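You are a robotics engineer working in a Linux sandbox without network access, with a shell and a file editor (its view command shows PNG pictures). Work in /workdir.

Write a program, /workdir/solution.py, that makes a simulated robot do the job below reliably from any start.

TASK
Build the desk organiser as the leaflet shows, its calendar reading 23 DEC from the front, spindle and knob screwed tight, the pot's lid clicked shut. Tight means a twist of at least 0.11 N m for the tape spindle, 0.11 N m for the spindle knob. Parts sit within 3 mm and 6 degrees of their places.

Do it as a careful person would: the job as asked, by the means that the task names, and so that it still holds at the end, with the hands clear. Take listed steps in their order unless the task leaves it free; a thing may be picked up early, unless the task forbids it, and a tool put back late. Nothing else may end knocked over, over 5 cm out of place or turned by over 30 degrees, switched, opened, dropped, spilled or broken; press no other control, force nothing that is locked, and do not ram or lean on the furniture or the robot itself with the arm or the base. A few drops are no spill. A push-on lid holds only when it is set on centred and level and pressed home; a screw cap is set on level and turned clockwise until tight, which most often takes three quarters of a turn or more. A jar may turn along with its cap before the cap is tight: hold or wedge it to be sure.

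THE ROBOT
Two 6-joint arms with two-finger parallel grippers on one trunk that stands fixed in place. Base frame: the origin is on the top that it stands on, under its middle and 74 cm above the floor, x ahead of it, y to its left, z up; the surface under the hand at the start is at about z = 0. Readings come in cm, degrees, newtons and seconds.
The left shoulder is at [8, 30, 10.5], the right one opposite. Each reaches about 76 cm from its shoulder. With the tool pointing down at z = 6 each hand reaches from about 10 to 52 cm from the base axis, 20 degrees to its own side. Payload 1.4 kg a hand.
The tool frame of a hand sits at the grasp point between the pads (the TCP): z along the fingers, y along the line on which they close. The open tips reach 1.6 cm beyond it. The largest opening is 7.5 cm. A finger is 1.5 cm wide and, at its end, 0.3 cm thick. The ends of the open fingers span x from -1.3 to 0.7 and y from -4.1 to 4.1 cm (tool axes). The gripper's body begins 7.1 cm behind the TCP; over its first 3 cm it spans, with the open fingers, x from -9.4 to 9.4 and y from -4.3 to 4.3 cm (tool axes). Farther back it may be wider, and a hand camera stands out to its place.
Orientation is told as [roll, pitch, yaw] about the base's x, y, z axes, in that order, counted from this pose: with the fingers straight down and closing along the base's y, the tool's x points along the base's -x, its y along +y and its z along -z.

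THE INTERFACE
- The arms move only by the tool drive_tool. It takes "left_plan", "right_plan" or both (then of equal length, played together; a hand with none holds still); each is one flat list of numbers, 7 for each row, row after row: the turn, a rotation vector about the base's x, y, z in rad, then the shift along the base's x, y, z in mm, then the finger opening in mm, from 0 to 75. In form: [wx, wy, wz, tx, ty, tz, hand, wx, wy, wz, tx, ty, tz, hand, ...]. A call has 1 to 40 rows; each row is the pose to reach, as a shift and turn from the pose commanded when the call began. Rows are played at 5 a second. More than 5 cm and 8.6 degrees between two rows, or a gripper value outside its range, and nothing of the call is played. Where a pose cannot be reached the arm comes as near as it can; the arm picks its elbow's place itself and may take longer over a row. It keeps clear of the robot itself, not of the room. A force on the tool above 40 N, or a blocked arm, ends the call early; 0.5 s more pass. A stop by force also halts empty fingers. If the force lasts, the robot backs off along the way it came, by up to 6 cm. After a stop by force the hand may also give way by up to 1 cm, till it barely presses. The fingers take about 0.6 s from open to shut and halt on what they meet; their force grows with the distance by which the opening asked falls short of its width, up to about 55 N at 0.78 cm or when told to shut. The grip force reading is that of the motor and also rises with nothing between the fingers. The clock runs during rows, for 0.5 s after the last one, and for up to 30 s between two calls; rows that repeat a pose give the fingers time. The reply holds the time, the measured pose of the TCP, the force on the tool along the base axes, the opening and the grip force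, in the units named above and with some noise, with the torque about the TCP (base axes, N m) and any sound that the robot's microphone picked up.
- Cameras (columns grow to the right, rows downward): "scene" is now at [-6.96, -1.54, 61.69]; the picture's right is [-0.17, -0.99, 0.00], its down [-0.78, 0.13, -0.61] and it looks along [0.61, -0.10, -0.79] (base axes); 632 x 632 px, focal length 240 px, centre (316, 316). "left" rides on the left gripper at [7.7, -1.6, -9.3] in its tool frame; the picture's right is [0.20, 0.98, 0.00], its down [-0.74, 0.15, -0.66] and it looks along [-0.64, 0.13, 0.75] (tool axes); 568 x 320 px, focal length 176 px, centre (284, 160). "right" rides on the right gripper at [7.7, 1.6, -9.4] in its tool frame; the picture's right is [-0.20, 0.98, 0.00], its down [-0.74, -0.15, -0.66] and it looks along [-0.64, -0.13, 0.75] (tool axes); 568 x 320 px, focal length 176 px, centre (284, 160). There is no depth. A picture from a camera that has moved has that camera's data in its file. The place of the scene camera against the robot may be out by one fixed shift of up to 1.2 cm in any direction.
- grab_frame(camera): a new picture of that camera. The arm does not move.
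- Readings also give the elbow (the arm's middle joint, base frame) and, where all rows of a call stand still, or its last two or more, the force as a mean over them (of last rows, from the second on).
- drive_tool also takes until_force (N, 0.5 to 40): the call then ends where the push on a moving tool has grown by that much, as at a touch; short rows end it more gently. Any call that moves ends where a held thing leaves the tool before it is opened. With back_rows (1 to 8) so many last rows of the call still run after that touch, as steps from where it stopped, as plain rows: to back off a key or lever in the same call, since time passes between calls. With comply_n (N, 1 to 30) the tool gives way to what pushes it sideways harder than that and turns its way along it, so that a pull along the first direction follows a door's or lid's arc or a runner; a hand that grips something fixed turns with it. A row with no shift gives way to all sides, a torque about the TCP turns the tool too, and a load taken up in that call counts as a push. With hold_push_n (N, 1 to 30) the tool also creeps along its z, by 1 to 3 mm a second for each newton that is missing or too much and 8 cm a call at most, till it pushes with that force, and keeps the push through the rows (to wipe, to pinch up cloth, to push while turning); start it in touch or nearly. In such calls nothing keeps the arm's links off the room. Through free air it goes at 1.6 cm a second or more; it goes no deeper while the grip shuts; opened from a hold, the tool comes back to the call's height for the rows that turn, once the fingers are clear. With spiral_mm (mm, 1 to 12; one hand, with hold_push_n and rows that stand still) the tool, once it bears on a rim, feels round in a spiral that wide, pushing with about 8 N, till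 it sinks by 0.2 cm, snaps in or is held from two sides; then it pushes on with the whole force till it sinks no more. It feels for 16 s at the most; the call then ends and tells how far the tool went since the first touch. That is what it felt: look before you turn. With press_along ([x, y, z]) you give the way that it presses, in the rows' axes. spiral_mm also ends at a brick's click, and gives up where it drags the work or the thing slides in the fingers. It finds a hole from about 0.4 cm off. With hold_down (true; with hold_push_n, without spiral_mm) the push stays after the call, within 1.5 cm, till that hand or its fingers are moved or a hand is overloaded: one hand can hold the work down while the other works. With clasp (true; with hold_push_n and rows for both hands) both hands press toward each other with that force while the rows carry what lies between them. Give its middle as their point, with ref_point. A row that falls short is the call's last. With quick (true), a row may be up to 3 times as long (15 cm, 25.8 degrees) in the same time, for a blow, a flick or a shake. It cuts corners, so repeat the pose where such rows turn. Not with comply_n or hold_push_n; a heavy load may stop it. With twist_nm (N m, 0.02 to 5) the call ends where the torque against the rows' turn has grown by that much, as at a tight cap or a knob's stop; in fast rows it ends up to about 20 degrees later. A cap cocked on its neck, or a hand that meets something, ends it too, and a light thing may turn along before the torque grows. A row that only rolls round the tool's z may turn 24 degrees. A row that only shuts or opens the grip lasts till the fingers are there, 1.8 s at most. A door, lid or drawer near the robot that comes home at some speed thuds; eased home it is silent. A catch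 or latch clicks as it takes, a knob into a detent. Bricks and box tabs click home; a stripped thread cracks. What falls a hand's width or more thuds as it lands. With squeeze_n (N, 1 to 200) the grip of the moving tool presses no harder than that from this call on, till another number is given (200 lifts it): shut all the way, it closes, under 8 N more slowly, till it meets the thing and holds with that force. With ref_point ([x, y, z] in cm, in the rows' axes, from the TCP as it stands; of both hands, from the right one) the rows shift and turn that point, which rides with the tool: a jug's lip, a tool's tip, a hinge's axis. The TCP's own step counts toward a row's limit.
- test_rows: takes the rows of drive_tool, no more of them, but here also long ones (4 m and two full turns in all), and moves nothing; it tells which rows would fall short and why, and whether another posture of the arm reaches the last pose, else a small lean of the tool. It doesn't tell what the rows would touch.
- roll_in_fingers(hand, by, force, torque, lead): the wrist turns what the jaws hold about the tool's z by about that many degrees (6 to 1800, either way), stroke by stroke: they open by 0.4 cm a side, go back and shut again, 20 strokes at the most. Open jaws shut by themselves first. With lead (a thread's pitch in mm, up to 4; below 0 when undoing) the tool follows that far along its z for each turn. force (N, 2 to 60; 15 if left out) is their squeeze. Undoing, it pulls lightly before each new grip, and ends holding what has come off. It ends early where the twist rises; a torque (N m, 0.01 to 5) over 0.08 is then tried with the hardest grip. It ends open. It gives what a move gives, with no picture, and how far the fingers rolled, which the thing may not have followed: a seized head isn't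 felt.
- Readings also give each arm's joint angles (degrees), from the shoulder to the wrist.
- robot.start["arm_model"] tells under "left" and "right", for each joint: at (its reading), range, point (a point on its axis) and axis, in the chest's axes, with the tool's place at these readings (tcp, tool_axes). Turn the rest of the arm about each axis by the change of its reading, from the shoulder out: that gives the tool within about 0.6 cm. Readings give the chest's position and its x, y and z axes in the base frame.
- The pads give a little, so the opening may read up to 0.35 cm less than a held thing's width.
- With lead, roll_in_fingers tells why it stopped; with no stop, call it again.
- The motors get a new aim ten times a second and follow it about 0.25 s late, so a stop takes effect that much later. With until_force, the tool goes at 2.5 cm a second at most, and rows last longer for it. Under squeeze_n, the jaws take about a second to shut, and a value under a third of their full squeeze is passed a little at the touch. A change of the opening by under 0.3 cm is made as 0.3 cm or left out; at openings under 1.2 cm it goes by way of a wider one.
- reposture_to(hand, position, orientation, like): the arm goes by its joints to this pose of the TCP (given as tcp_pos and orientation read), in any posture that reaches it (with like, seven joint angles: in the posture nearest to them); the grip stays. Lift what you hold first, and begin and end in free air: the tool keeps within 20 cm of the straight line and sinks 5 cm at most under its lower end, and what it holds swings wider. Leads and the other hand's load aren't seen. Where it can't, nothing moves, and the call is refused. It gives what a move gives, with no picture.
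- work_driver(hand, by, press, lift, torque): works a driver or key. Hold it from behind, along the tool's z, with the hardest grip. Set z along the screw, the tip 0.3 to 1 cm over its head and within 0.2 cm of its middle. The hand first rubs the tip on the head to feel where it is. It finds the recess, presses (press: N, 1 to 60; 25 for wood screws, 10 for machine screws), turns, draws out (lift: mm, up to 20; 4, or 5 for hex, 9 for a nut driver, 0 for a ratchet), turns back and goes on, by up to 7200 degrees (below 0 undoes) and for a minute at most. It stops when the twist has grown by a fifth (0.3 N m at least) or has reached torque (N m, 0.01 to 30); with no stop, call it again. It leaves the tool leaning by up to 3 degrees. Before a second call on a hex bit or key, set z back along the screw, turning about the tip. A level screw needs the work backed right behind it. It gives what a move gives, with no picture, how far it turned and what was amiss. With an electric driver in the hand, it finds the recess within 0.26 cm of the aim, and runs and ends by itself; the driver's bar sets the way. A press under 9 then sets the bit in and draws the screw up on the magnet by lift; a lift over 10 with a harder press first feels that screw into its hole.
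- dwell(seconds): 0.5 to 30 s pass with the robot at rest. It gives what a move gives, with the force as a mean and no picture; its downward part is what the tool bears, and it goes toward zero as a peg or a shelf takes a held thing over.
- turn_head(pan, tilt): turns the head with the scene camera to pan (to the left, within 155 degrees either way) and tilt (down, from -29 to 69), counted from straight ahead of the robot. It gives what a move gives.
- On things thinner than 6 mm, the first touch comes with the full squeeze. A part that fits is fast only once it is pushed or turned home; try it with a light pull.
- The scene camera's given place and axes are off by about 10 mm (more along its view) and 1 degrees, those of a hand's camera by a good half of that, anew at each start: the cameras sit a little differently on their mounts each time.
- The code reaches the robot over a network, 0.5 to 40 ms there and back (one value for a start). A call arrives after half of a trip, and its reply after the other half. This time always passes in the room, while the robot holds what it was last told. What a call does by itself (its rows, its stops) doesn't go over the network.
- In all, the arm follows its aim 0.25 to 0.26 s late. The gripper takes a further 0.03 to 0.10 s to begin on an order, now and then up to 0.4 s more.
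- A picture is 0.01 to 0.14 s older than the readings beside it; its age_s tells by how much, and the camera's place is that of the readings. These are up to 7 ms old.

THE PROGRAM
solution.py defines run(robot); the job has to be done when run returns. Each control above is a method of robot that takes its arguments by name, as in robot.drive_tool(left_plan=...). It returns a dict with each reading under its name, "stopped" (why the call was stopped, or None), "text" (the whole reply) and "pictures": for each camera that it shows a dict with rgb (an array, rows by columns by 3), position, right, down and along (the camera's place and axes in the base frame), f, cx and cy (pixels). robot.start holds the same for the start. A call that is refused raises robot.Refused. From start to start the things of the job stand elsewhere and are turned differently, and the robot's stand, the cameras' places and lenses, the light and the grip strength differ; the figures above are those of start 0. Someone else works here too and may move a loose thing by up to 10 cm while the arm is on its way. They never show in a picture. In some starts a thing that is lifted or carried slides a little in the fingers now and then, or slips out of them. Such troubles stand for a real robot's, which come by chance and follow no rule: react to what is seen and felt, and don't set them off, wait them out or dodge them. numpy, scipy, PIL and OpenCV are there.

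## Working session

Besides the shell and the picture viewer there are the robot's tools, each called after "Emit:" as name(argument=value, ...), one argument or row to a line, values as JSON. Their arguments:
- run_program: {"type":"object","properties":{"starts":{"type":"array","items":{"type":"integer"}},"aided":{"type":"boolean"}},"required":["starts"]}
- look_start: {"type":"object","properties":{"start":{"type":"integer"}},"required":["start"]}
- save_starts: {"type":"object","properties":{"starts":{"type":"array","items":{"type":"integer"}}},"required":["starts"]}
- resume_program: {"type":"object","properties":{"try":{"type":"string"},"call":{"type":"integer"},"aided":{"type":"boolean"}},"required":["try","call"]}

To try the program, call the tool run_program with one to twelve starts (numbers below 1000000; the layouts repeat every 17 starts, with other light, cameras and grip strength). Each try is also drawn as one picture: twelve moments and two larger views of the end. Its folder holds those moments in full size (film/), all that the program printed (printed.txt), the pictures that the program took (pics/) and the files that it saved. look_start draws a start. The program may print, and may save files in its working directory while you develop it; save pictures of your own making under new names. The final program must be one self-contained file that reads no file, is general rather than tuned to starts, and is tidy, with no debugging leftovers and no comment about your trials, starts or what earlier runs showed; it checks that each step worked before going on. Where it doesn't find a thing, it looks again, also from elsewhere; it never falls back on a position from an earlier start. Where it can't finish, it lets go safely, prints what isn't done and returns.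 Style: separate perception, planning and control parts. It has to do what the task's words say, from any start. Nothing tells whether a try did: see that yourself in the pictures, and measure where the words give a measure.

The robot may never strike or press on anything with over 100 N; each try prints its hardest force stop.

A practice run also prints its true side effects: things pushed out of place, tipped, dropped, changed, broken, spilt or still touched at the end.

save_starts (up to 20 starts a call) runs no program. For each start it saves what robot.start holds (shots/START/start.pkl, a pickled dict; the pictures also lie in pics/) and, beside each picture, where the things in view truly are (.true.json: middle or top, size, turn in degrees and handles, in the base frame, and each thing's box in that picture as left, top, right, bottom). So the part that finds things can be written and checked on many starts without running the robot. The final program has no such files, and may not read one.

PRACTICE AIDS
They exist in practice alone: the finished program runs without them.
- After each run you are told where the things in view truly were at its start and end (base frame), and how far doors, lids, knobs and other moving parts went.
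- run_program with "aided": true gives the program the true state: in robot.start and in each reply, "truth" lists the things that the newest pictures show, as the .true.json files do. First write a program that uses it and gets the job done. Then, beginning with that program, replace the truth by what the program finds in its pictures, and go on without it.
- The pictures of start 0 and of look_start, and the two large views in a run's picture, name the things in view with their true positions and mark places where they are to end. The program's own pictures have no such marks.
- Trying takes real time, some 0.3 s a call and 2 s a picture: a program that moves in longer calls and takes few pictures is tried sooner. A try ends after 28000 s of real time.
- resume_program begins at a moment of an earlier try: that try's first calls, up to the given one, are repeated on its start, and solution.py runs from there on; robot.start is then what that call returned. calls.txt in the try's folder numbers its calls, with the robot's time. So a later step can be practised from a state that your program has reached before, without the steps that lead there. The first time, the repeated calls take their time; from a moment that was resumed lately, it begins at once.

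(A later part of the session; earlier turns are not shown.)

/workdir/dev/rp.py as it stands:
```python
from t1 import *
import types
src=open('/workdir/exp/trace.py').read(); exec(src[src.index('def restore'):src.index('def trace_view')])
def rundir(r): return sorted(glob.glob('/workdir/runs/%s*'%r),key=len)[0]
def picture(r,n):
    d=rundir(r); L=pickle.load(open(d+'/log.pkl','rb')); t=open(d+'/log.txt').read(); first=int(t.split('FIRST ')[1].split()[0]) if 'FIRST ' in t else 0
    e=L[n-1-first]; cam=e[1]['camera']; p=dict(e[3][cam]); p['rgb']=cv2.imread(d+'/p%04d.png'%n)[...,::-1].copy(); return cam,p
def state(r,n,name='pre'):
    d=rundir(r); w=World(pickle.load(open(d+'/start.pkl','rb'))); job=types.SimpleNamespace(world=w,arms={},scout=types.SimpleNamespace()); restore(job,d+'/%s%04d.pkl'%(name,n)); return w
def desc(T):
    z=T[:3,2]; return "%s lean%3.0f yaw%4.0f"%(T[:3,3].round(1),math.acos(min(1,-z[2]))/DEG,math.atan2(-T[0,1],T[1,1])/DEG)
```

View /workdir/v/a.png

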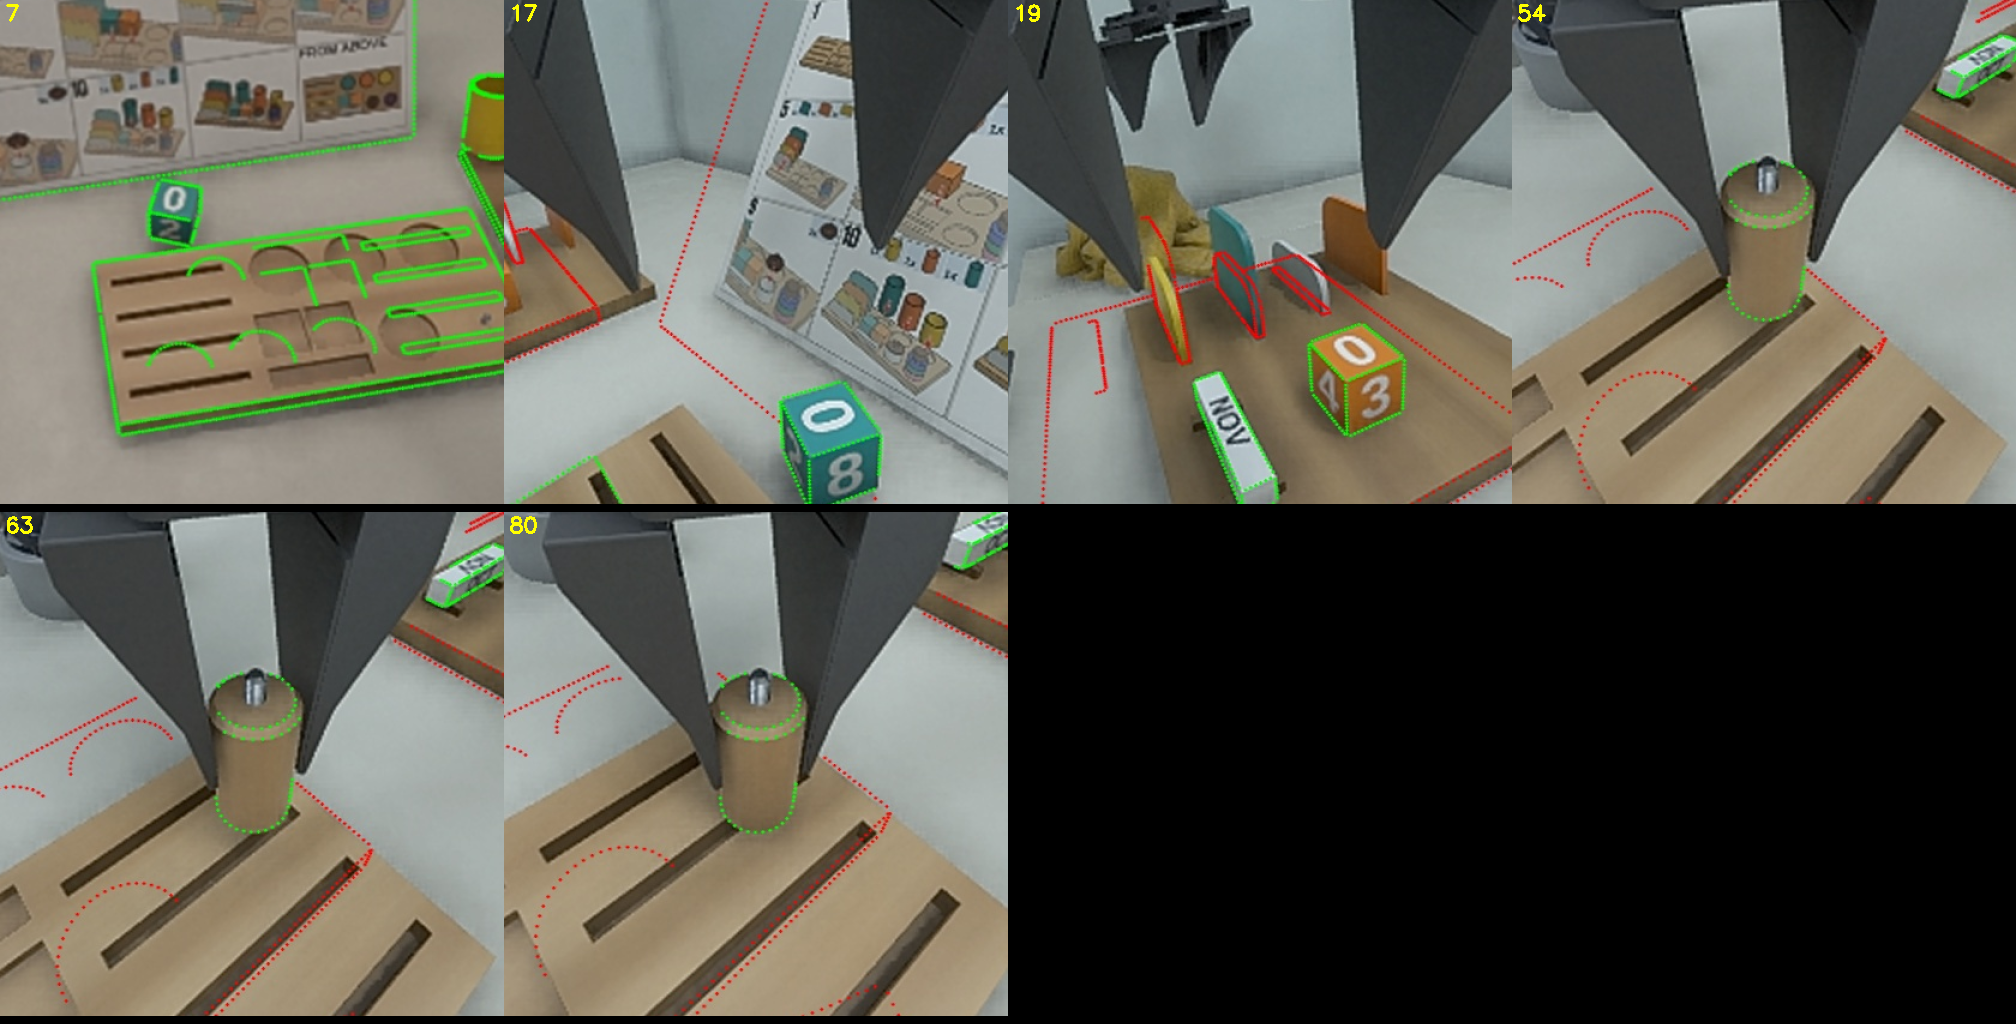

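```bash
cd /workdir; cat src/30_vision.py; cat dev/qq.py; cat exp/trace.py
```

```text
# ---------------------------------------------------------------------------
# Perception: pictures, and fitting a shape to the edges in a picture
# ---------------------------------------------------------------------------

# Hue and its tolerance, then the ranges of saturation and of brightness (the table is 1).
COLOURS = {
    "teal": (180, 17, 0.33, 1.1, 0.05, 1.4),
    "orange": (23, 10, 0.6, 1.1, 0.2, 1.8),
    "yellow": (47, 10, 0.55, 1.1, 0.15, 1.6),
    "pink": (333, 17, 0.25, 0.8, 0.2, 1.7),
    "green": (144, 16, 0.33, 1.1, 0.12, 1.2),
    "blue": (234, 15, 0.35, 1.1, 0.12, 1.3),
    "white": (0, 180, -0.1, 0.17, 0.3, 2.0),
    "brown": (10, 16, 0.1, 0.66, 0.08, 0.66),
    "wood": (32, 7, 0.22, 0.64, 0.2, 1.6),
    "metal": (0, 180, -0.1, 0.24, 0.1, 2.0),
    "black": (0, 180, -0.1, 0.4, -0.1, 0.36),
}


def ramp(value, width):
    return np.clip(0.5 + value / width, 0, 1)


class View:
    """One picture, balanced so that the table is white. The methods take points in the camera's axes."""

    def __init__(self, camera, picture, white=None):
        self.camera = camera
        self.rgb = picture["rgb"]
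        self.focal = picture["f"]
        self.centre = np.array([picture["cx"], picture["cy"]]) - 0.5
        self.white = self.find_white(white)
        self.balanced = (self.rgb / self.white).astype(np.float32)
        self.linear = self.balanced ** 1.5
        self.hsv = cv2.cvtColor(cv2.GaussianBlur(self.balanced, (0, 0), 0.7), cv2.COLOR_RGB2HSV)
        self.matches = {}

    def find_white(self, earlier):
        pixels = self.rgb[::4, ::4].reshape(-1, 3).astype(float) + 1
        tinted = pixels if earlier is None else pixels / unit(earlier)
        pale = pixels[tinted.min(1) > (0.78 if earlier is None else 0.86) * tinted.max(1)]
        if len(pale) < 200:
            return np.full(3, 190.0) if earlier is None else earlier
        white = np.median(pale[pale.sum(1) >= np.percentile(pale.sum(1), 75)], axis=0)
        return white if earlier is None else unit(unit(white) + 2 * unit(earlier)) * norm(white)

    def match(self, colour):
        """How well each pixel fits a colour, from 0 to 1."""
        if colour == "print" and colour not in self.matches:
            grey = self.balanced.mean(2)
            busy = cv2.GaussianBlur(abs(grey - cv2.medianBlur(grey, 5)) / (grey + 0.3), (0, 0), 2)
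            self.matches[colour] = ramp(busy - 0.012, 0.012)
        if colour not in self.matches:
            hue, spread, pale, rich, dark, bright = COLOURS[colour]
            h, s, v = cv2.split(self.hsv)
            fit = ramp(spread + 3 * (spread == 180) - abs(wrap(h - hue, 360)), 6)
            fit *= ramp(s - pale, 0.1) * ramp(rich - s, 0.1) * ramp(v - dark, 0.06) * ramp(bright - v, 0.15)
            self.matches[colour] = fit.astype(np.float32)
        return self.matches[colour]

    def project(self, points):
        return points[..., :2] / np.maximum(points[..., 2:], 0.5) * self.focal + self.centre

    def shows(self, points, border=3):
        pixel, (rows, columns) = self.project(points), self.rgb.shape[:2]
        return ((points[..., 2] > 1.5) & (pixel.min(-1) > border)
                & (pixel[..., 0] < columns - 1 - border) & (pixel[..., 1] < rows - 1 - border))

    def hull(self, points):
        """The outline of some points, in sixteenths of a pixel."""
        return cv2.convexHull(np.rint(16 * self.project(points)).astype(np.int32))

    def fill(self, colour, corners, covered):
        """How well a colour fills the outline of some corners and is absent round it."""
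        hull = self.hull(corners)
        x, y, columns, rows = np.array(cv2.boundingRect(hull)) // 16
        ring = max(2, min(columns, rows) // 6)
        low = np.maximum((x - ring, y - ring), 0)
        window = np.s_[low[1]:max(y + rows + ring + 2, 0), low[0]:max(x + columns + ring + 2, 0)]
        free, match = ~covered[window], self.match(colour)[window]
        if not free.any():
            return 0.0
        marks = np.zeros(free.shape, np.uint8)
        cv2.polylines(marks, [hull - 16 * low], True, 1, 2 * int(ring), shift=4)
        cv2.fillConvexPoly(marks, hull - 16 * low, 2, shift=4)
        inside, around = match[free & (marks == 2)], match[free & (marks == 1)]
        area = cv2.contourArea(hull) / 256 + 1
        return (inside.sum() / (0.6 * len(inside) + 0.4 * area)
                - 0.8 * around.sum() / (len(around) + 1) * min(1, len(inside) / area))

    @staticmethod
    def sample(image, pixels):
        return cv2.remap(image, pixels.astype(np.float32), None, cv2.INTER_LINEAR, borderMode=cv2.BORDER_REPLICATE)


def hidden(points, blockers):
    """Which points (camera axes) lie behind the blockers: (solid, its pose, margin)."""
    mask = np.zeros(len(points), bool)
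    rays = unit(points)
    for solid, place, margin in blockers:
        centre = apply(place, solid.centre)
        near = ~mask & (norm(centre) ** 2 - (rays @ centre) ** 2 < (solid.radius + margin + 0.3) ** 2)
        if near.any():
            back = inverse(place)
            mask[near] = solid.hides(back[:3, 3], apply(back, points[near]), margin)
    return mask


class EdgeProbe:
    """The edges of a shape that a camera should see, and the picture's evidence across each."""

    STEP = 0.5
    BLOOM = 0.2

    def __init__(self, view, shape, place, up, blockers):
        rows = shape.edges
        points = apply(place, rows[:, :3])
        tangent, face_a, face_b = (rows[:, i:i + 3] @ place[:3, :3].T for i in (3, 6, 9))
        rays = unit(points)
        facing_a, facing_b = -(rays * face_a).sum(1), -(rays * face_b).sum(1)
        both = np.minimum(facing_a, facing_b) > 0
        kind = np.where(both, rows[:, 13], rows[:, 12])
        keep = (np.maximum(facing_a, facing_b) > 0) & (kind != UNSEEN)
        keep &= ~both | (np.minimum(facing_a, facing_b) > 0.12)
        facing = max(rows[keep, 14].sum(), 1e-6)
        keep &= view.shows(points)
        keep[keep] = ~hidden(points[keep], blockers + [(s, place, -0.03) for s in shape.solids])
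        self.share = rows[keep, 14].sum() / facing

        rise = (face_a - face_b) @ up
        outward = np.where(both[:, None], (face_b - face_a) * np.where(rise < 0, -1, 1)[:, None], face_a + face_b)
        plane = np.cross(tangent, rays)
        plane *= np.sign((plane * outward).sum(1))[:, None]
        spacing = rows[:, 14] * np.linalg.norm(plane, axis=1) * view.focal / np.maximum(points[:, 2], 1)
        keep &= np.diff(np.floor(np.cumsum(np.minimum(spacing, 1) * keep)), prepend=0) > 0

        self.view, self.shape = view, shape
        self.local = rows[keep, :3]
        self.normal = unit(plane[keep, :2])
        self.outline = kind[keep] == OUTLINE
        self.either_way = (both & (abs(rise) < 0.5))[keep]
        self.length = np.clip(spacing[keep], 1, 3)
        across = ((view.project(points[keep]) - view.project(place[:3, 3])) * self.normal).sum(1)
        self.line = np.unique(np.rint(np.arctan2(*self.normal.T) / (20 * DEG)) + 20 * np.rint(across / 5), return_inverse=True)[1]

    def slopes(self, place):
        """How each edge moves across itself, in pixels, as the shape is nudged."""
        points = apply(place, self.local)
        depth = points[:, 2:]
        pull = np.c_[self.normal / depth, -(self.normal * points[:, :2]).sum(1, keepdims=True) / depth ** 2]
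        pull = pull @ place[:3, :3] * self.view.focal
        return np.c_[pull, np.cross(self.local, pull)]

    def read(self, place, reach):
        """Offsets across the edges, and for each the edge strength, its likeness and its sign."""
        view = self.view
        offsets = np.arange(-reach - 2, reach + 2.01, self.STEP)
        line = view.project(apply(place, self.local))[:, None] + offsets[:, None] * self.normal[:, None]
        along = (self.normal[:, ::-1] * [1, -1])[:, None]
        colour = sum(view.sample(view.linear, line + k * along) for k in (-1, 0, 1)) / 3
        match = view.sample(view.match(self.shape.colour), line)
        change = colour[:, 5:-3] - colour[:, 3:-5]
        level = (colour[:, 6:-2] + colour[:, 2:-6]).mean(2) + 0.12
        darkening = -change.mean(2)
        shade = np.where(self.either_way[:, None], abs(darkening), np.maximum(darkening, -0.5 * darkening))
        strength = np.where(self.outline[:, None], np.sqrt((change ** 2).mean(2)), shade)
        inside, outside = match[:, :-8], match[:, 8:]
        likeness = np.where(self.outline[:, None], (0.2 + 0.8 * inside) * (1 - 0.4 * outside),
                            0.2 + 0.8 * np.maximum(inside, outside))
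        return offsets[4:-4], strength, np.tanh(strength / level / 0.06) * likeness, np.tanh(4 * darkening / level)

    def nearest(self, place, spread):
        """The best edge near each sample: its offset and how convincing it is."""
        offsets, strength, likeness, darkening = self.read(place, math.ceil(2 * spread + 1))
        left, middle, right = strength[:, :-2], strength[:, 1:-1], strength[:, 2:]
        merit = ((middle > left) & (middle >= right)) * likeness[:, 1:-1]
        rank = merit * np.sqrt(middle) * np.exp(-0.5 * (offsets[1:-1] / spread) ** 2)
        at = np.arange(len(merit)), rank.argmax(1)
        curve = np.minimum(left[at] - 2 * middle[at] + right[at], -1e-9)
        fine = np.clip(0.5 * (left[at] - right[at]) / curve, -0.5, 0.5) * self.STEP
        return offsets[1:-1][at[1]] + fine - self.BLOOM * darkening[:, 1:-1][at], merit[at]

    def best_step(self, place, covariance, random):
        """A coarse search among the nudges that the covariance allows."""
        slopes = self.slopes(place)
        spread = np.sqrt(((slopes @ covariance) * slopes).sum(1))
        offsets, _, likeness, _ = self.read(place, int(np.clip(3 * np.median(spread), 4, 40)))
        few = np.unique(np.linspace(0, len(slopes) - 1, 250).astype(int))
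        slopes, likeness = slopes[few], np.pad(likeness[few], ((0, 0), (1, 1)))
        weights = np.linalg.inv(covariance + 1e-12 * np.eye(6))
        mean, scatter = np.zeros(6), covariance * 1.5
        for count in (2500, 800, 500, 400, 300, 300):
            blur = max(0.25 * math.sqrt(np.median(((slopes @ scatter) * slopes).sum(1))), 0.5) / self.STEP
            field = ndimage.gaussian_filter1d(likeness, blur, axis=1, mode="constant")
            field[:, [0, -1]] = 0
            steps = mean + random.standard_normal((count, 6)) @ np.linalg.cholesky(scatter + 1e-12 * np.eye(6)).T
            columns = np.rint((steps @ slopes.T - offsets[0]) / self.STEP).astype(int) + 1
            score = field[np.arange(len(few)), np.clip(columns, 0, field.shape[1] - 1)] @ self.length[few]
            score *= np.exp(-0.004 * ((steps @ weights) * steps).sum(1))
            best = steps[np.argsort(-score)[:30]]
            mean, scatter = best.mean(0), 1.2 * np.cov(best.T) + 0.08 * scatter
        return mean


class Fit:
    """A shape fitted to one picture, starting from an expected pose and its covariance."""

    # The error, in pixels, that all the samples along one line have in common.
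    LINE_ERROR = 0.25

    def __init__(self, view, shape, expected, covariance, up, blockers):
        self.place, self.step = expected, np.zeros(6)
        self.information, self.wish = np.zeros((6, 6)), np.zeros(6)
        self.quality = self.length = self.share = self.surprise = 0.0
        random = np.random.default_rng(0)
        for share in (1, 0.1, 0.01):
            probe = EdgeProbe(view, shape, self.place, up, blockers)
            if probe.length.sum() < 15:
                return
            slopes = probe.slopes(self.place)
            if np.median(((slopes @ covariance) * slopes).sum(1)) * share < 1:
                break
            self.step = self.step + probe.best_step(self.place, covariance * share, random)
            self.place = nudged(expected, self.step)
        for spread in (2.5, 1.5, 1.0, 1.0):
            if spread > 1:
                probe = EdgeProbe(view, shape, self.place, up, blockers)
            if probe.length.sum() < 15:
                return
            self.refine(probe, spread, expected, covariance)
        self.probe = probe

    def refine(self, probe, spread, expected, covariance):
        offset, merit = probe.nearest(self.place, spread)
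        slopes = probe.slopes(self.place)
        offset = offset + slopes @ self.step
        slopes = np.c_[slopes, probe.outline]
        swell = 0.0
        for _ in range(3):
            self.misses = offset - slopes @ np.r_[self.step, swell]
            weight = merit * probe.length / (1 + (self.misses / (0.5 * spread)) ** 2) ** 2
            weight /= 1 + self.LINE_ERROR ** 2 * np.bincount(probe.line, weight)[probe.line]
            normal, right = slopes.T @ (slopes * weight[:, None]), slopes.T @ (weight * offset)
            stiffness = normal[6, 6] + 1 / 0.15 ** 2
            self.information = normal[:6, :6] - np.outer(normal[6, :6], normal[6, :6]) / stiffness
            self.wish = right[:6] - normal[6, :6] * right[6] / stiffness
            pull = np.linalg.solve(np.eye(6) + self.information @ covariance, self.wish)
            self.step = covariance @ pull
            self.surprise = float(self.step @ pull)
            swell = (right[6] - normal[6, :6] @ self.step) / stiffness
        self.place = nudged(expected, self.step)
        self.agrees = (abs(self.misses) < 0.8) & (merit > 0.12)
        self.length, self.share = float(probe.length.sum()), probe.share
        self.quality = float(probe.length @ self.agrees) / self.length
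from rp import *
# qq.py RUN calls : per-thing fit qualities when a picture is replayed
run=sys.argv[1]; ims=[]
for n in map(int,sys.argv[2:]):
    w=state(run,n); cam,p=picture(run,n); rec=[]; f0=w.fit
    def fit(view,frame,shape,blockers,extra=0.0):
        F=f0(view,frame,shape,blockers,extra); rec.append((getattr(frame,'name','hand'),np.ndim(extra)>0,F)); return F
    w.fit=fit; before=[t.name for t in w.known()]; v=w.see(cam,p)
    print(n,'lost',[x for x in before if not w.things[x].known],'; '.join('%s%s q%.2f l%d s%.1f'%(a,'*'*b,F.quality,F.length,F.share) for a,b,F in rec if F.length>=40))
    a=overlay(v,[F for a,b,F in rec if not b],3); ims.append(a[::-1,::-1].copy() if cam!='scene' else a)
grid('a',ims,1)


# ---- development only ----
import pickle, time, os
np.set_printoptions(precision=2, suppress=True, linewidth=200)
T0 = time.process_time(); NCALL = [0]; JOB = [None]; WALL = collections.Counter()
_init = Job.__init__
def init(self, robot):
    _init(self, robot); JOB[0] = self
    if ONLY: self.parts = [p for p in self.parts if any(o in p.name for o in ONLY)]
class DevStop(BaseException): pass
RUBS = [0]
Job.__init__ = init
import sys, builtins
OUT = [open('log.txt', 'w'), sys.stdout]; SUMMARY = []
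def print(*a, file=None, **k):
    builtins.print(*a, file=file or OUT[0], flush=True)
    if str(a[0]).startswith(('Stopped', 'Not done', 'The org')): SUMMARY.append(str(a[0])[:110])
def trace(*a):
    RUBS[0] += a[0] == 'rubbed'
    if a[0] == 'SETBACK':
        SUMMARY.append("%d %s" % (NCALL[0], str(a[1]).replace("the ", "")[:45]))
        if len(SUMMARY) > MAXSET: raise DevStop
    print(' ', *[round(float(x), 2) if isinstance(x, (float, np.floating)) else x for x in a])
def desc(T):
    z = T[:3, 2]; return '%s lean%.0f yaw%.0f' % (T[:3, 3].round(1), math.acos(min(1, -z[2])) / DEG, math.atan2(-T[0, 1], T[1, 1]) / DEG)
def trace_move(job, part, m):
    dest = m.spot if m.spot is not None else seat_pose(job.world, part) @ m.spin
    print('MOVE call %d cpu %d %s %s %s -> %s %s' % (NCALL[0], time.process_time() - T0, part.name, m.side, desc(part.pose @ m.grasp), desc(dest @ m.grasp), 'seat' if m.spot is None else 'spot'), flush=True)
    snapshot(JOB[0])
def snapshot(job, name='snap'):
    w = job.world; S = dict(cov=w.belief.covariance, busy=job.scout.busy, world={k: getattr(w, k) for k in ('mounts', 'whites', 'searched', 'looks')}, members=[], arms={s: (a.command, a.opening) for s, a in job.arms.items()})
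    for m in w.belief.members:
        d = {k: v for k, v in m.__dict__.items() if k not in ('belief', 'kind', 'shape', 'chain', 'parent')}
        if hasattr(m, 'parent'): d['parent'] = None if m.parent is None else w.belief.members.index(m.parent)
        S['members'].append(d)
    pickle.dump(S, open(name + '%04d.pkl' % NCALL[0], 'wb'))
def restore(job, path):
    S = pickle.load(open(path, 'rb')); w = job.world; w.belief.covariance = S['cov']; job.scout.busy = S['busy']; w.__dict__.update(S['world'])
    for m, d in zip(w.belief.members, S['members']):
        if 'known' in d: d['placed'] = d.pop('known')
        if 'joints' in d: d.setdefault('reading', d['joints'])
        m.__dict__.update(d)
        if d.get('parent') is not None: m.parent = w.belief.members[d['parent']]
    for s, a in job.arms.items(): a.command, a.opening = S['arms'][s]
def trace_view(w, v):
    k = 2; a = cv2.resize((255 * (v.rgb / 255.) ** .75).astype('u1'), None, fx=k, fy=k, interpolation=cv2.INTER_CUBIC); C = w.cameras[v.camera].pose
    for t in w.known():
        P = inverse(C) @ t.pose
        if not v.shows(apply(P, t.shape.edges[::8, :3])).any(): continue
        pr = EdgeProbe(v, t.shape, P, C[2, :3], w.blockers(v, t))
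        for x, y in v.project(apply(P, pr.local)): cv2.circle(a, (int((x + .5) * k * 4), int((y + .5) * k * 4)), 3, (0, 255, 0) if t.seen == w.looks else (255, 0, 0), -1, cv2.LINE_AA, 2)
    cv2.imwrite('o%04d.jpg' % NCALL[0], (a if v.camera == 'scene' else a[::-1, ::-1])[..., ::-1])
    odd = [t.name + ('' if t.known else ':missing') + ('' if t.sure or not t.known else '?') + ('' if t.legible else ':illegible') for t in w.things.values() if not t.fixture and not (t.sure and t.legible) or not t.known]
    print('  look', NCALL[0], v.camera, ', '.join(odd), flush=True)
class Spy:
    def __init__(s, robot): s.robot = robot; s.start = robot.start; s.Refused = robot.Refused; s.log = []; s.clock = 0
    def __getattr__(s, name):
        def call(**kw):
            t = time.time(); r = getattr(s.robot, name)(**kw); NCALL[0] += 1; WALL[name] += time.time() - t
            if name == 'grab_frame' and JOB[0]: snapshot(JOB[0], 'pre')
            cv2.imwrite('p%04d.png' % NCALL[0], list(r['pictures'].values())[0]['rgb'][..., ::-1]) if name == 'grab_frame' else None
            s.log.append((name, kw, {k: v for k, v in r.items() if k != 'pictures'}, {c: {k: v for k, v in p.items() if k != 'rgb'} for c, p in r.get('pictures', {}).items()}))
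            if name != 'grab_frame':
                s.clock = r['clock']
                if s.clock > CLOCK: raise DevStop
                keys = ('clock', 'left', 'right', 'chest', 'head pan', 'stops so far')
                extra = [l for l in r['text'].split('\n') if l.strip() and not l.startswith(keys)]
                side = kw.get('hand') or ('left' if 'left_plan' in kw else 'right')
                if extra or r['stopped'] or VERBOSE: print('   >', NCALL[0], name, {k: v for k, v in kw.items() if 'plan' not in k}, 't', r['clock'], 'F', r.get(side + '_wrist_force'), 'grip', r.get(side + '_opening'), r.get(side + '_gripper_force'), 'STOP' if r['stopped'] else '', extra, flush=True)
            return r
        return call
VERBOSE = False; RESUME = None; ONLY = None; CLOCK = 1700; MAXSET = 8; HOOK = None
real_run = run
def run(robot):
    spy = Spy(robot)
    try:
        if RESUME:
            NCALL[0] = int(RESUME[-8:-4]); print('FIRST', NCALL[0]); spy.start = pickle.load(open(os.path.dirname(RESUME) + '/start.pkl', 'rb'))
            Scout.begin = lambda self: restore(JOB[0], RESUME)
        pickle.dump(spy.start, open('start.pkl', 'wb'))
        if HOOK: job = Job(spy); job.scout.begin(); return HOOK(job)
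        real_run(spy)
    except DevStop: SUMMARY.append('DEVSTOP')
    finally:
        pickle.dump(spy.log, open('log.pkl', 'wb')); print('calls', NCALL[0], 'cpu', time.process_time() - T0, {k: round(v) for k, v in WALL.items()}, file=OUT[0])
        builtins.print('calls %d t %d rubs %d; ' % (NCALL[0], spy.clock, RUBS[0]) + '; '.join(SUMMARY)[-500:])
```

```bash
cd /workdir; cat src/25_kit.py src/24_gripper.py; sed -n 95,159p src/10_geometry.py
```

```text
# ---------------------------------------------------------------------------
# The kit. The base's x runs to the right and its y to the back; a part's origin is its middle.
# ---------------------------------------------------------------------------

BASE_BOTTOM, SLOT_FLOOR, WELL_FLOOR, BASE_TOP = 0.2, 0.75, 1.35, 2.0
STUD, STUD_LENGTH, THREAD_LENGTH, PITCH, SPINDLE_LENGTH = (12.6, -3.6), 1.0, 0.6, 0.1, 5.0
SLOTS = [(-10.5, y) for y in (4.8, 1.6, -1.6, -4.8)]
CUP_WELLS = [(x, 3.8) for x in (-1.5, 4.7, 10.9)]
CUBE_WELLS = [(-2.8, -1.8), (1.2, -1.8)]
BAR_WELL, POT_WELL, POT_HEIGHT = (-0.8, -5.4), (6.6, -3.6), 3.2
RACK_SLOTS = [(x, 6.5) for x in (-8.4, -2.8, 2.8, 8.4)]
RACK_SLOT_FLOOR = 0.4

UPRIGHT, LYING, OVERTURNED = np.eye(3), rot_x(90 * DEG), rot_x(180 * DEG)
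QUARTER_TURNS = sorted(Rotation.create_group("O").as_matrix().round(), key=lambda turn: -np.trace(turn))
# The outward, rightward and upward directions of a block's faces.
FACES = {"front": (-Y, X, Z), "right": (X, Y, Z), "back": (Y, -X, Z), "left": (-X, -Y, Z),
         "top": (Z, X, Y), "bottom": (-Z, X, -Y)}
PRINT_GRAIN = 0.1
ROUND = 36


def lettering(text, width, height, ink=1):
    """A print, as brightness over a square of 8 cm."""
    sheet = np.zeros((200, 500), np.uint8)
    cv2.putText(sheet, text, (30, 150), cv2.FONT_HERSHEY_SIMPLEX, 5, 255, 22)
    x, y, columns, rows = cv2.boundingRect(sheet)
    if text == "1":
        columns = 2 * columns - 20
        sheet[y + rows - 18:y + rows, x:x + columns] = 255
    half = round(width / PRINT_GRAIN / 2), round(height / PRINT_GRAIN / 2)
    letters = cv2.resize(sheet[y:y + rows, x:x + columns], (2 * half[0], 2 * half[1]), interpolation=cv2.INTER_AREA)
    return ink * ndimage.gaussian_filter(np.pad(letters / 255, [(40 - half[1],), (40 - half[0],)]), 1.0)


def mouth(radius):
    """How a vessel's open end looks: a bright rim round a shaded inside."""
    return ndimage.gaussian_filter(1.0 * (np.hypot(*(np.mgrid[:80, :80] - 39.5)) * PRINT_GRAIN > radius), 1.0)


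# The pads close along an axis, round one of some points, which lies one of some depths beyond the TCP.
# lean limits the angle between the fingers and the part's own downward direction.
Grip = collections.namedtuple("Grip", "closing width points depths lean")
GENTLE, FIRM = 25, 45
# A part enters its well by one corner: it leans toward one of some directions (the best first) and stops
# short of the wall there, by so many degrees and cm along x and y. The corner can then sink by the depth bite.
Tipping = collections.namedtuple("Tipping", "directions lean inset bite")
LEVEL = Tipping([(0, 0)], (0, 0), (0, 0), 0.65)


class Kind:
    """One piece of the kit: its shape, how it can lie and be held, and where it belongs on the base.

    rests are the attitudes in which it is put down, falls those in which it may also end up, turns
    those that leave its outline as it is, and prints what tells the turns apart. spins is the
    number of equal ways round its own z. It goes into its seat on the carrier by the length entry,
    and is fastened by "screw", by "click" or not at all; until then it stands higher by the length
    proud. key is the solid and colour to seek, period the turn after which it looks the same, and
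    squeeze the force with which it is held. slots are its possible poses in the rack."""

    def __init__(self, name, shape, seat=None, grips=(), rests=(UPRIGHT,), falls=(), turns=(UPRIGHT,), prints=None,
                 spins=1, carrier="base", entry=None, fastening=None, key=None, period=180, squeeze=GENTLE, slots=(),
                 tipping=LEVEL):
        self.name, self.shape, self.grips, self.carrier, self.fastening = name, shape, grips, carrier, fastening
        self.rests, self.falls, self.turns, self.prints, self.period = rests, falls, turns, prints or {}, period
        self.round, self.squeeze, self.slots, self.tipping = spins == ROUND, squeeze, slots, tipping
        self.proud = THREAD_LENGTH if fastening == "screw" else 0.0
        self.board = "tray" if self.round else "rack"
        self.spins = pose(rotation=rot_z(np.arange(spins) * 2 * math.pi / spins))
        self.key_corners, self.key_colour = key or (shape.corners, shape.colour)
        self.seat = None if seat is None else pose((*seat[0], seat[1] - shape.corners[:, 2].min()))
        self.entry = entry or (seat and BASE_TOP - seat[1])
        self.threaded = bool(seat) and seat[0] == STUD and not fastening


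def base_kind():
    marks = [rim_edges(rectangle(9.12, 0.72, at), BASE_TOP, SHADE, SHADE) for at in SLOTS]
    wells = [circle(2.46, at, 48) for at in CUP_WELLS] + [rectangle(3.72, 3.72, at) for at in CUBE_WELLS]
    wells += [rectangle(7.72, 1.72, BAR_WELL), circle(2.26, POT_WELL, 48)]
    marks += [rim_edges(well, BASE_TOP, UNSEEN, SHADE) for well in wells]
    stud = prism(circle(0.3, STUD, 8), BASE_TOP, BASE_TOP + STUD_LENGTH)
    return Kind("base", Shape("wood", [prism(rectangle(32, 14), BASE_BOTTOM, BASE_TOP)], marks, [stud]), period=360)


def board_kind(name, height, slots=(), extras=()):
    marks = [rim_edges(rectangle(0.72, 9.12, at), height, SHADE, SHADE) for at in slots]
    return Kind(name, Shape("wood", [prism(rectangle(23, 25), 0, height)], marks, extras, step=0.4))


def leaflet_kind():
    def card(low, high, margin):
        return [(s * math.sin(30 * DEG) + back, side * (21 - margin), s * math.cos(30 * DEG))
                for s in (low, high) for side in (1, -1) for back in (0, 0.1)]
    strut = Solid(card(0.2, 20, 1) + [(19, 20, 0), (19, -20, 0)])
    return Kind("leaflet", Shape("white", [Solid(card(0, 30, 0))], plain=[strut], step=0.5),
                key=(np.array(card(0.8, 29, 1.2)), "print"))


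def vessel_kind(name, colour, radius, height, at):
    shape = Shape(colour, [prism(circle(radius), -height / 2, height / 2)],
                  [rim_edges(circle(radius - 0.25), height / 2, SHADE, SHADE)])
    heights = (height / 2 - 2.2, height / 2 - 1.0, 1.5 - height / 2) if height > 4 else (0.2,)
    grip = Grip(Y, 2 * radius, [z * Z for z in heights], (0.6, 1.0), 180)
    return Kind(name, shape, (at, WELL_FLOOR), [grip], (UPRIGHT, LYING), turns=(UPRIGHT, OVERTURNED),
                prints={"top": mouth(radius - 0.25)}, spins=ROUND, tipping=Tipping(circle(1, sides=8), (8, 8), (0.3, 0.3), 0.33))


def roll_kind(colour, level):
    cores = [rim_edges(circle(1.5), up * 0.75, OUTLINE, OUTLINE, up) for up in (1, -1)]
    shape = Shape(colour, [prism(circle(2.3), -0.75, 0.75)], cores)
    grip = Grip(Y, 4.6, [0 * Z], (1.1, 1.35), 180)
    return Kind(f"{colour} roll", shape, (STUD, BASE_TOP + 1.5 * level), [grip], falls=(LYING,),
                spins=ROUND, entry=SPINDLE_LENGTH - 1.5 * level)


def divider_kind(colour, height, at):
    arc = np.linspace(0, math.pi / 2, 7)
    half = [(4.5, -height / 2)] + [(2.5 + 2 * math.cos(a), height / 2 - 2 + 2 * math.sin(a)) for a in arc]
    shape = Shape(colour, [Solid([(side * x, y, z) for x, z in half for side in (1, -1) for y in (0.3, -0.3)])])
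    grip = Grip(Y, 0.6, [(height / 2 - 1.2) * Z], (0.2, 0.7), 40)
    slots = [pose((*slot, RACK_SLOT_FLOOR + height / 2), rot_z(-90 * DEG)) for slot in RACK_SLOTS]
    return Kind(f"{colour} divider", shape, (at, SLOT_FLOOR), [grip], (), (LYING,), spins=2, period=360,
                squeeze=FIRM, slots=slots, tipping=Tipping([(1, 0), (-1, 0)], (6, 0), (0.7, 0), 0.65))


def block_kind(name, colour, size, seat, prints, depths, period, tipping):
    half = np.array(size) / 2
    turns = [turn for turn in QUARTER_TURNS if np.allclose(abs(turn @ half), half)]
    grips = [Grip(side * axis, width, [0 * Z], depths, 180)
             for axis, width in zip((X, Y, Z), size) for side in (1, -1) if width < WIDEST - 1]
    return Kind(name, Shape(colour, [box(-half, half)]), seat, grips, turns=turns, prints=prints, period=period,
                squeeze=FIRM, tipping=tipping)


def cube_kind(colour, digits, at):
    prints = {face: lettering(digit, 1.75, 2.55) for face, digit in zip(FACES, digits)}
    out = np.sign(at[0])
    tipping = Tipping([(out, 1), (out, -1), (-out, 1), (-out, -1), (out, 0), (0, 1), (0, -1)], (6.5, 6.5), (0.28, 0.28), 0.4)
    return block_kind(f"{colour} cube", colour, (3.6, 3.6, 3.6), (at, WELL_FLOOR + 0.1), prints, (0.8, 1.5, 2.0), 90, tipping)


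def bar_kind():
    months = {"front": "DEC", "top": "NOV", "back": "OCT"}
    prints = {face: lettering(month, 3.3, 1.15, -1) for face, month in months.items()}
    tipping = Tipping([(1, -1), (-1, -1), (1, 0), (-1, 0)], (4, 9), (0.5, 0.2), 0.22)
    return block_kind("month bar", "white", (7.6, 1.6, 1.6), (BAR_WELL, WELL_FLOOR), prints, (1.2, 1.7), 180, tipping)


def spindle_kind():
    top = SPINDLE_LENGTH / 2
    stud = prism(circle(0.3, sides=8), top, top + STUD_LENGTH)
    shape = Shape("wood", [turned_solid((1.3, -top), (1.3, top - 0.2), (1.1, top))], plain=[stud])
    return Kind("spindle", shape, (STUD, BASE_TOP), [Grip(Y, 2.6, [1.0 * Z], (0.3, 1.0), 180)], falls=(LYING,),
                spins=ROUND, entry=STUD_LENGTH, fastening="screw", key=(stud.corners, "metal"), period=360)


def knob_kind():
    shape = Shape("brown", [turned_solid((1.68, -0.75), (1.68, 0.55), (1.4, 0.75))])
    return Kind("knob", shape, (STUD, BASE_TOP + SPINDLE_LENGTH), [Grip(Y, 3.3, [0 * Z], (1.1, 1.35), 30)],
                spins=ROUND, entry=STUD_LENGTH, fastening="screw")


def lid_kind():
    disc = turned_solid((2.2, -0.75), (2.2, -0.47), (2.12, -0.33), (1.97, -0.25))
    handle = turned_solid((0.62, -0.25), (0.8, 1.05), (0.55, 1.25))
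    shape = Shape("brown", [disc, handle], plain=[prism(circle(1.9, sides=16), -1.25, -0.75)])
    return Kind("lid", shape, (POT_WELL, WELL_FLOOR + POT_HEIGHT - 0.5), [Grip(Y, 1.6, [0.5 * Z], (1.1, 1.35), 30)],
                spins=ROUND, carrier="pot", entry=0.5, fastening="click")


FIXTURES = [base_kind(), board_kind("tray", 0.8),
            board_kind("rack", 1.6, RACK_SLOTS, [box((-9.8, -9.2, 1.6), (-6.2, -3.8, 2.3))]), leaflet_kind()]
# The parts, in the order of the leaflet's steps.
PARTS = [
    spindle_kind(),
    roll_kind("pink", 0), roll_kind("green", 1), roll_kind("blue", 2),
    knob_kind(),
    divider_kind("teal", 9.5, SLOTS[0]), divider_kind("orange", 8.0, SLOTS[1]),
    divider_kind("yellow", 6.5, SLOTS[2]), divider_kind("white", 5.0, SLOTS[3]),
    cube_kind("teal", "286701", CUBE_WELLS[0]), cube_kind("orange", "352401", CUBE_WELLS[1]),
    bar_kind(),
    vessel_kind("pot", "white", 2.2, POT_HEIGHT, POT_WELL),
    lid_kind(),
    vessel_kind("teal cup", "teal", 2.4, 9.0, CUP_WELLS[0]),
    vessel_kind("orange cup", "orange", 2.4, 7.5, CUP_WELLS[1]),
    vessel_kind("yellow cup", "yellow", 2.4, 6.0, CUP_WELLS[2]),
]
# ---------------------------------------------------------------------------
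# The gripper, in the tool's axes
# ---------------------------------------------------------------------------

WIDEST = 7.5
# Sections of a finger: z, the x of its belly, and its thickness. Its back lies at x = 0.7.
FINGER = np.array([(1.6, -0.55, 0.28), (0.8, -1.24, 0.42), (-0.5, -2.22, 0.65), (-1.2, -2.7, 0.8),
                   (-2.0, -3.24, 1.13), (-3.4, -4.5, 1.71), (-4.3, -5.9, 2.1), (-4.9, -7.3, 2.33),
                   (-5.3, -9.3, 2.45), (-7.1, -9.3, 2.45)])


def finger_solid(first, last, side):
    return Solid([(x, side * y, z) for z, belly, thickness in FINGER[first:last + 1]
                  for x in (belly, 0.7) for y in (0, thickness)])


FINGER_SOLIDS = [(side, finger_solid(*span, side)) for side in (1, -1) for span in ((0, 3), (3, 7), (7, 9))]
RAIL = box((-9.4, -4.3, -9.3), (0.7, 4.3, -7.1))
MOTOR = prism(circle(3.0, (-4.4, 0), 12), -19.0, -9.3)
CAMERA_ARM = Solid([(x, side * y, z) for side in (1, -1) for x, y, z in
                    ((0.7, 2.5, -9.3), (0.7, 2.5, -13.5), (7.0, 3.2, -8.6), (9.6, 3.2, -8.2), (10.2, 3.2, -12.5))])
# The corners of the gripper's side view: fingertip, heel and camera.
GRIPPER_PROFILE = np.array([(0.7, 0, 1.6), (-0.55, 0, 1.6), (-9.3, 0, -5.3), (9.9, 0, -7.9)])


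def finger_shape(opening):
    """The fingers' edges as the hand's own camera sees them."""
    rows = []
    for side in (1, -1):
        def at(x, y, z):
            return x, side * (y + opening / 2), z
        for a, b in ((at(0.7, 0.3, 1.45), at(0.7, 0.74, -1.0)), (at(0.7, 0.88, -1.4), at(0.7, 2.29, -4.8))):
            rows.append(edge_rows(a, b, X, side * Y, OUTLINE, UNSEEN, trim=0))
        belly = [at(-0.64, 0, 1.45), at(-1.24, 0, 0.8), at(-2.22, 0, -0.5), at(-3.24, 0, -2.0)]
        for a, b in zip(belly, belly[1:]):
            rows.append(edge_rows(a, b, -side * Y, unit((-1, 0, 0.7)), OUTLINE, UNSEEN, trim=0))
        rows.append(edge_rows(at(0.7, 0, 1.6), at(0.7, 0.16, 1.6), X, Z, OUTLINE, UNSEEN))
    return Shape("black", [], edges=np.vstack(rows))


def gripper_solids(opening):
    """The gripper's solids, each with its pose in the tool's axes."""
    fingers = [(solid, pose(side * opening / 2 * Y)) for side, solid in FINGER_SOLIDS]
    return fingers + [(RAIL, np.eye(4)), (MOTOR, np.eye(4))]
    return math.atan2(t[1, 0], t[0, 0])


def wrap(angle, period=2 * math.pi):
    return (angle + period / 2) % period - period / 2


def angle_between(a, b):
    return math.acos(float(np.clip(unit(a) @ unit(b), -1, 1)))


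def hand_pose(position, yaw=0.0, lean=0.0):
    """A tool pose; lean swings the fingers from straight down toward the heading."""
    return pose(position, rot_z(yaw) @ rot_y(-lean) @ TOOL_DOWN)


class Chain:
    """Kinematics of one arm: turret, shoulder, elbow, wrist pitch, wrist yaw and roll."""

    SHOULDER = np.array([2.0, 0.0, 10.49])
    UPPER, FORE, WRIST = 26.4, 25.22, 7.4
    TOOL = np.array([4.4, 0.0, 16.634])
    BEND = 13.77 * DEG
    LOW = np.array([-120, -60, 32, -87, -70, -117]) * DEG
    HIGH = np.array([120, 100, 160, 87.5, 70, 117]) * DEG

    def __init__(self, foot):
        self.foot = np.array([foot[0], foot[1], 0.0])

    def frames(self, joints):
        """Points on the six joint axes, the axes, and the tool pose."""
        q = np.moveaxis(joints, -1, 0)
        turret = rot_z(q[0])
        shoulder = self.foot + turret @ self.SHOULDER
        elbow = shoulder + turret @ rot_y(q[1]) @ Z * self.UPPER
        wrist = elbow + turret @ rot_y(q[1] + q[2] - self.BEND) @ Z * self.FORE
        pitched = turret @ rot_y(q[1] + q[2] + q[3])
        centre = wrist + pitched @ Z * self.WRIST
        rotation = pitched @ rot_x(q[4]) @ rot_z(q[5])
        side = turret @ Y
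        points = np.stack([self.foot + 0 * side, shoulder, elbow, wrist, centre, centre], -2)
        axes = np.stack([turret @ Z, side, side, side, pitched @ X, rotation @ Z], -2)
        return points, axes, pose(centre + rotation @ self.TOOL, rotation)

    def forward(self, joints):
        return self.frames(joints)[2]

    def solve(self, tool):
        """Joint angles for a tool pose; beyond its length the arm is stretched."""
        x, y, z = np.moveaxis(tool[..., :3, 3] - tool[..., :3, :3] @ self.TOOL - self.foot, -1, 0)
        turret = np.arctan2(y, x)
        r = rot_z(-turret) @ tool[..., :3, :3]
        pitch = np.arctan2(r[..., 0, 2], r[..., 2, 2]) % (2 * math.pi)
        out = np.hypot(x, y) - self.SHOULDER[0] - self.WRIST * np.sin(pitch)
        up = z - self.SHOULDER[2] - self.WRIST * np.cos(pitch)
        cosine = (out ** 2 + up ** 2 - self.UPPER ** 2 - self.FORE ** 2) / (2 * self.UPPER * self.FORE)
        bend = np.arccos(np.clip(cosine, -1, 1))
        shoulder = np.arctan2(out, up) - np.arctan2(self.FORE * np.sin(bend), self.UPPER + self.FORE * np.cos(bend))
        elbow = bend + self.BEND
        return np.stack([turret, shoulder, elbow, pitch - shoulder - elbow,
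                         -np.arcsin(np.clip(r[..., 1, 2], -1, 1)), np.arctan2(r[..., 1, 0], r[..., 1, 1])], -1)

    def margin(self, joints):
        """How far the nearest joint is from its end; below zero when out of reach."""
        return np.minimum(joints - self.LOW, self.HIGH - joints).min(-1)
```

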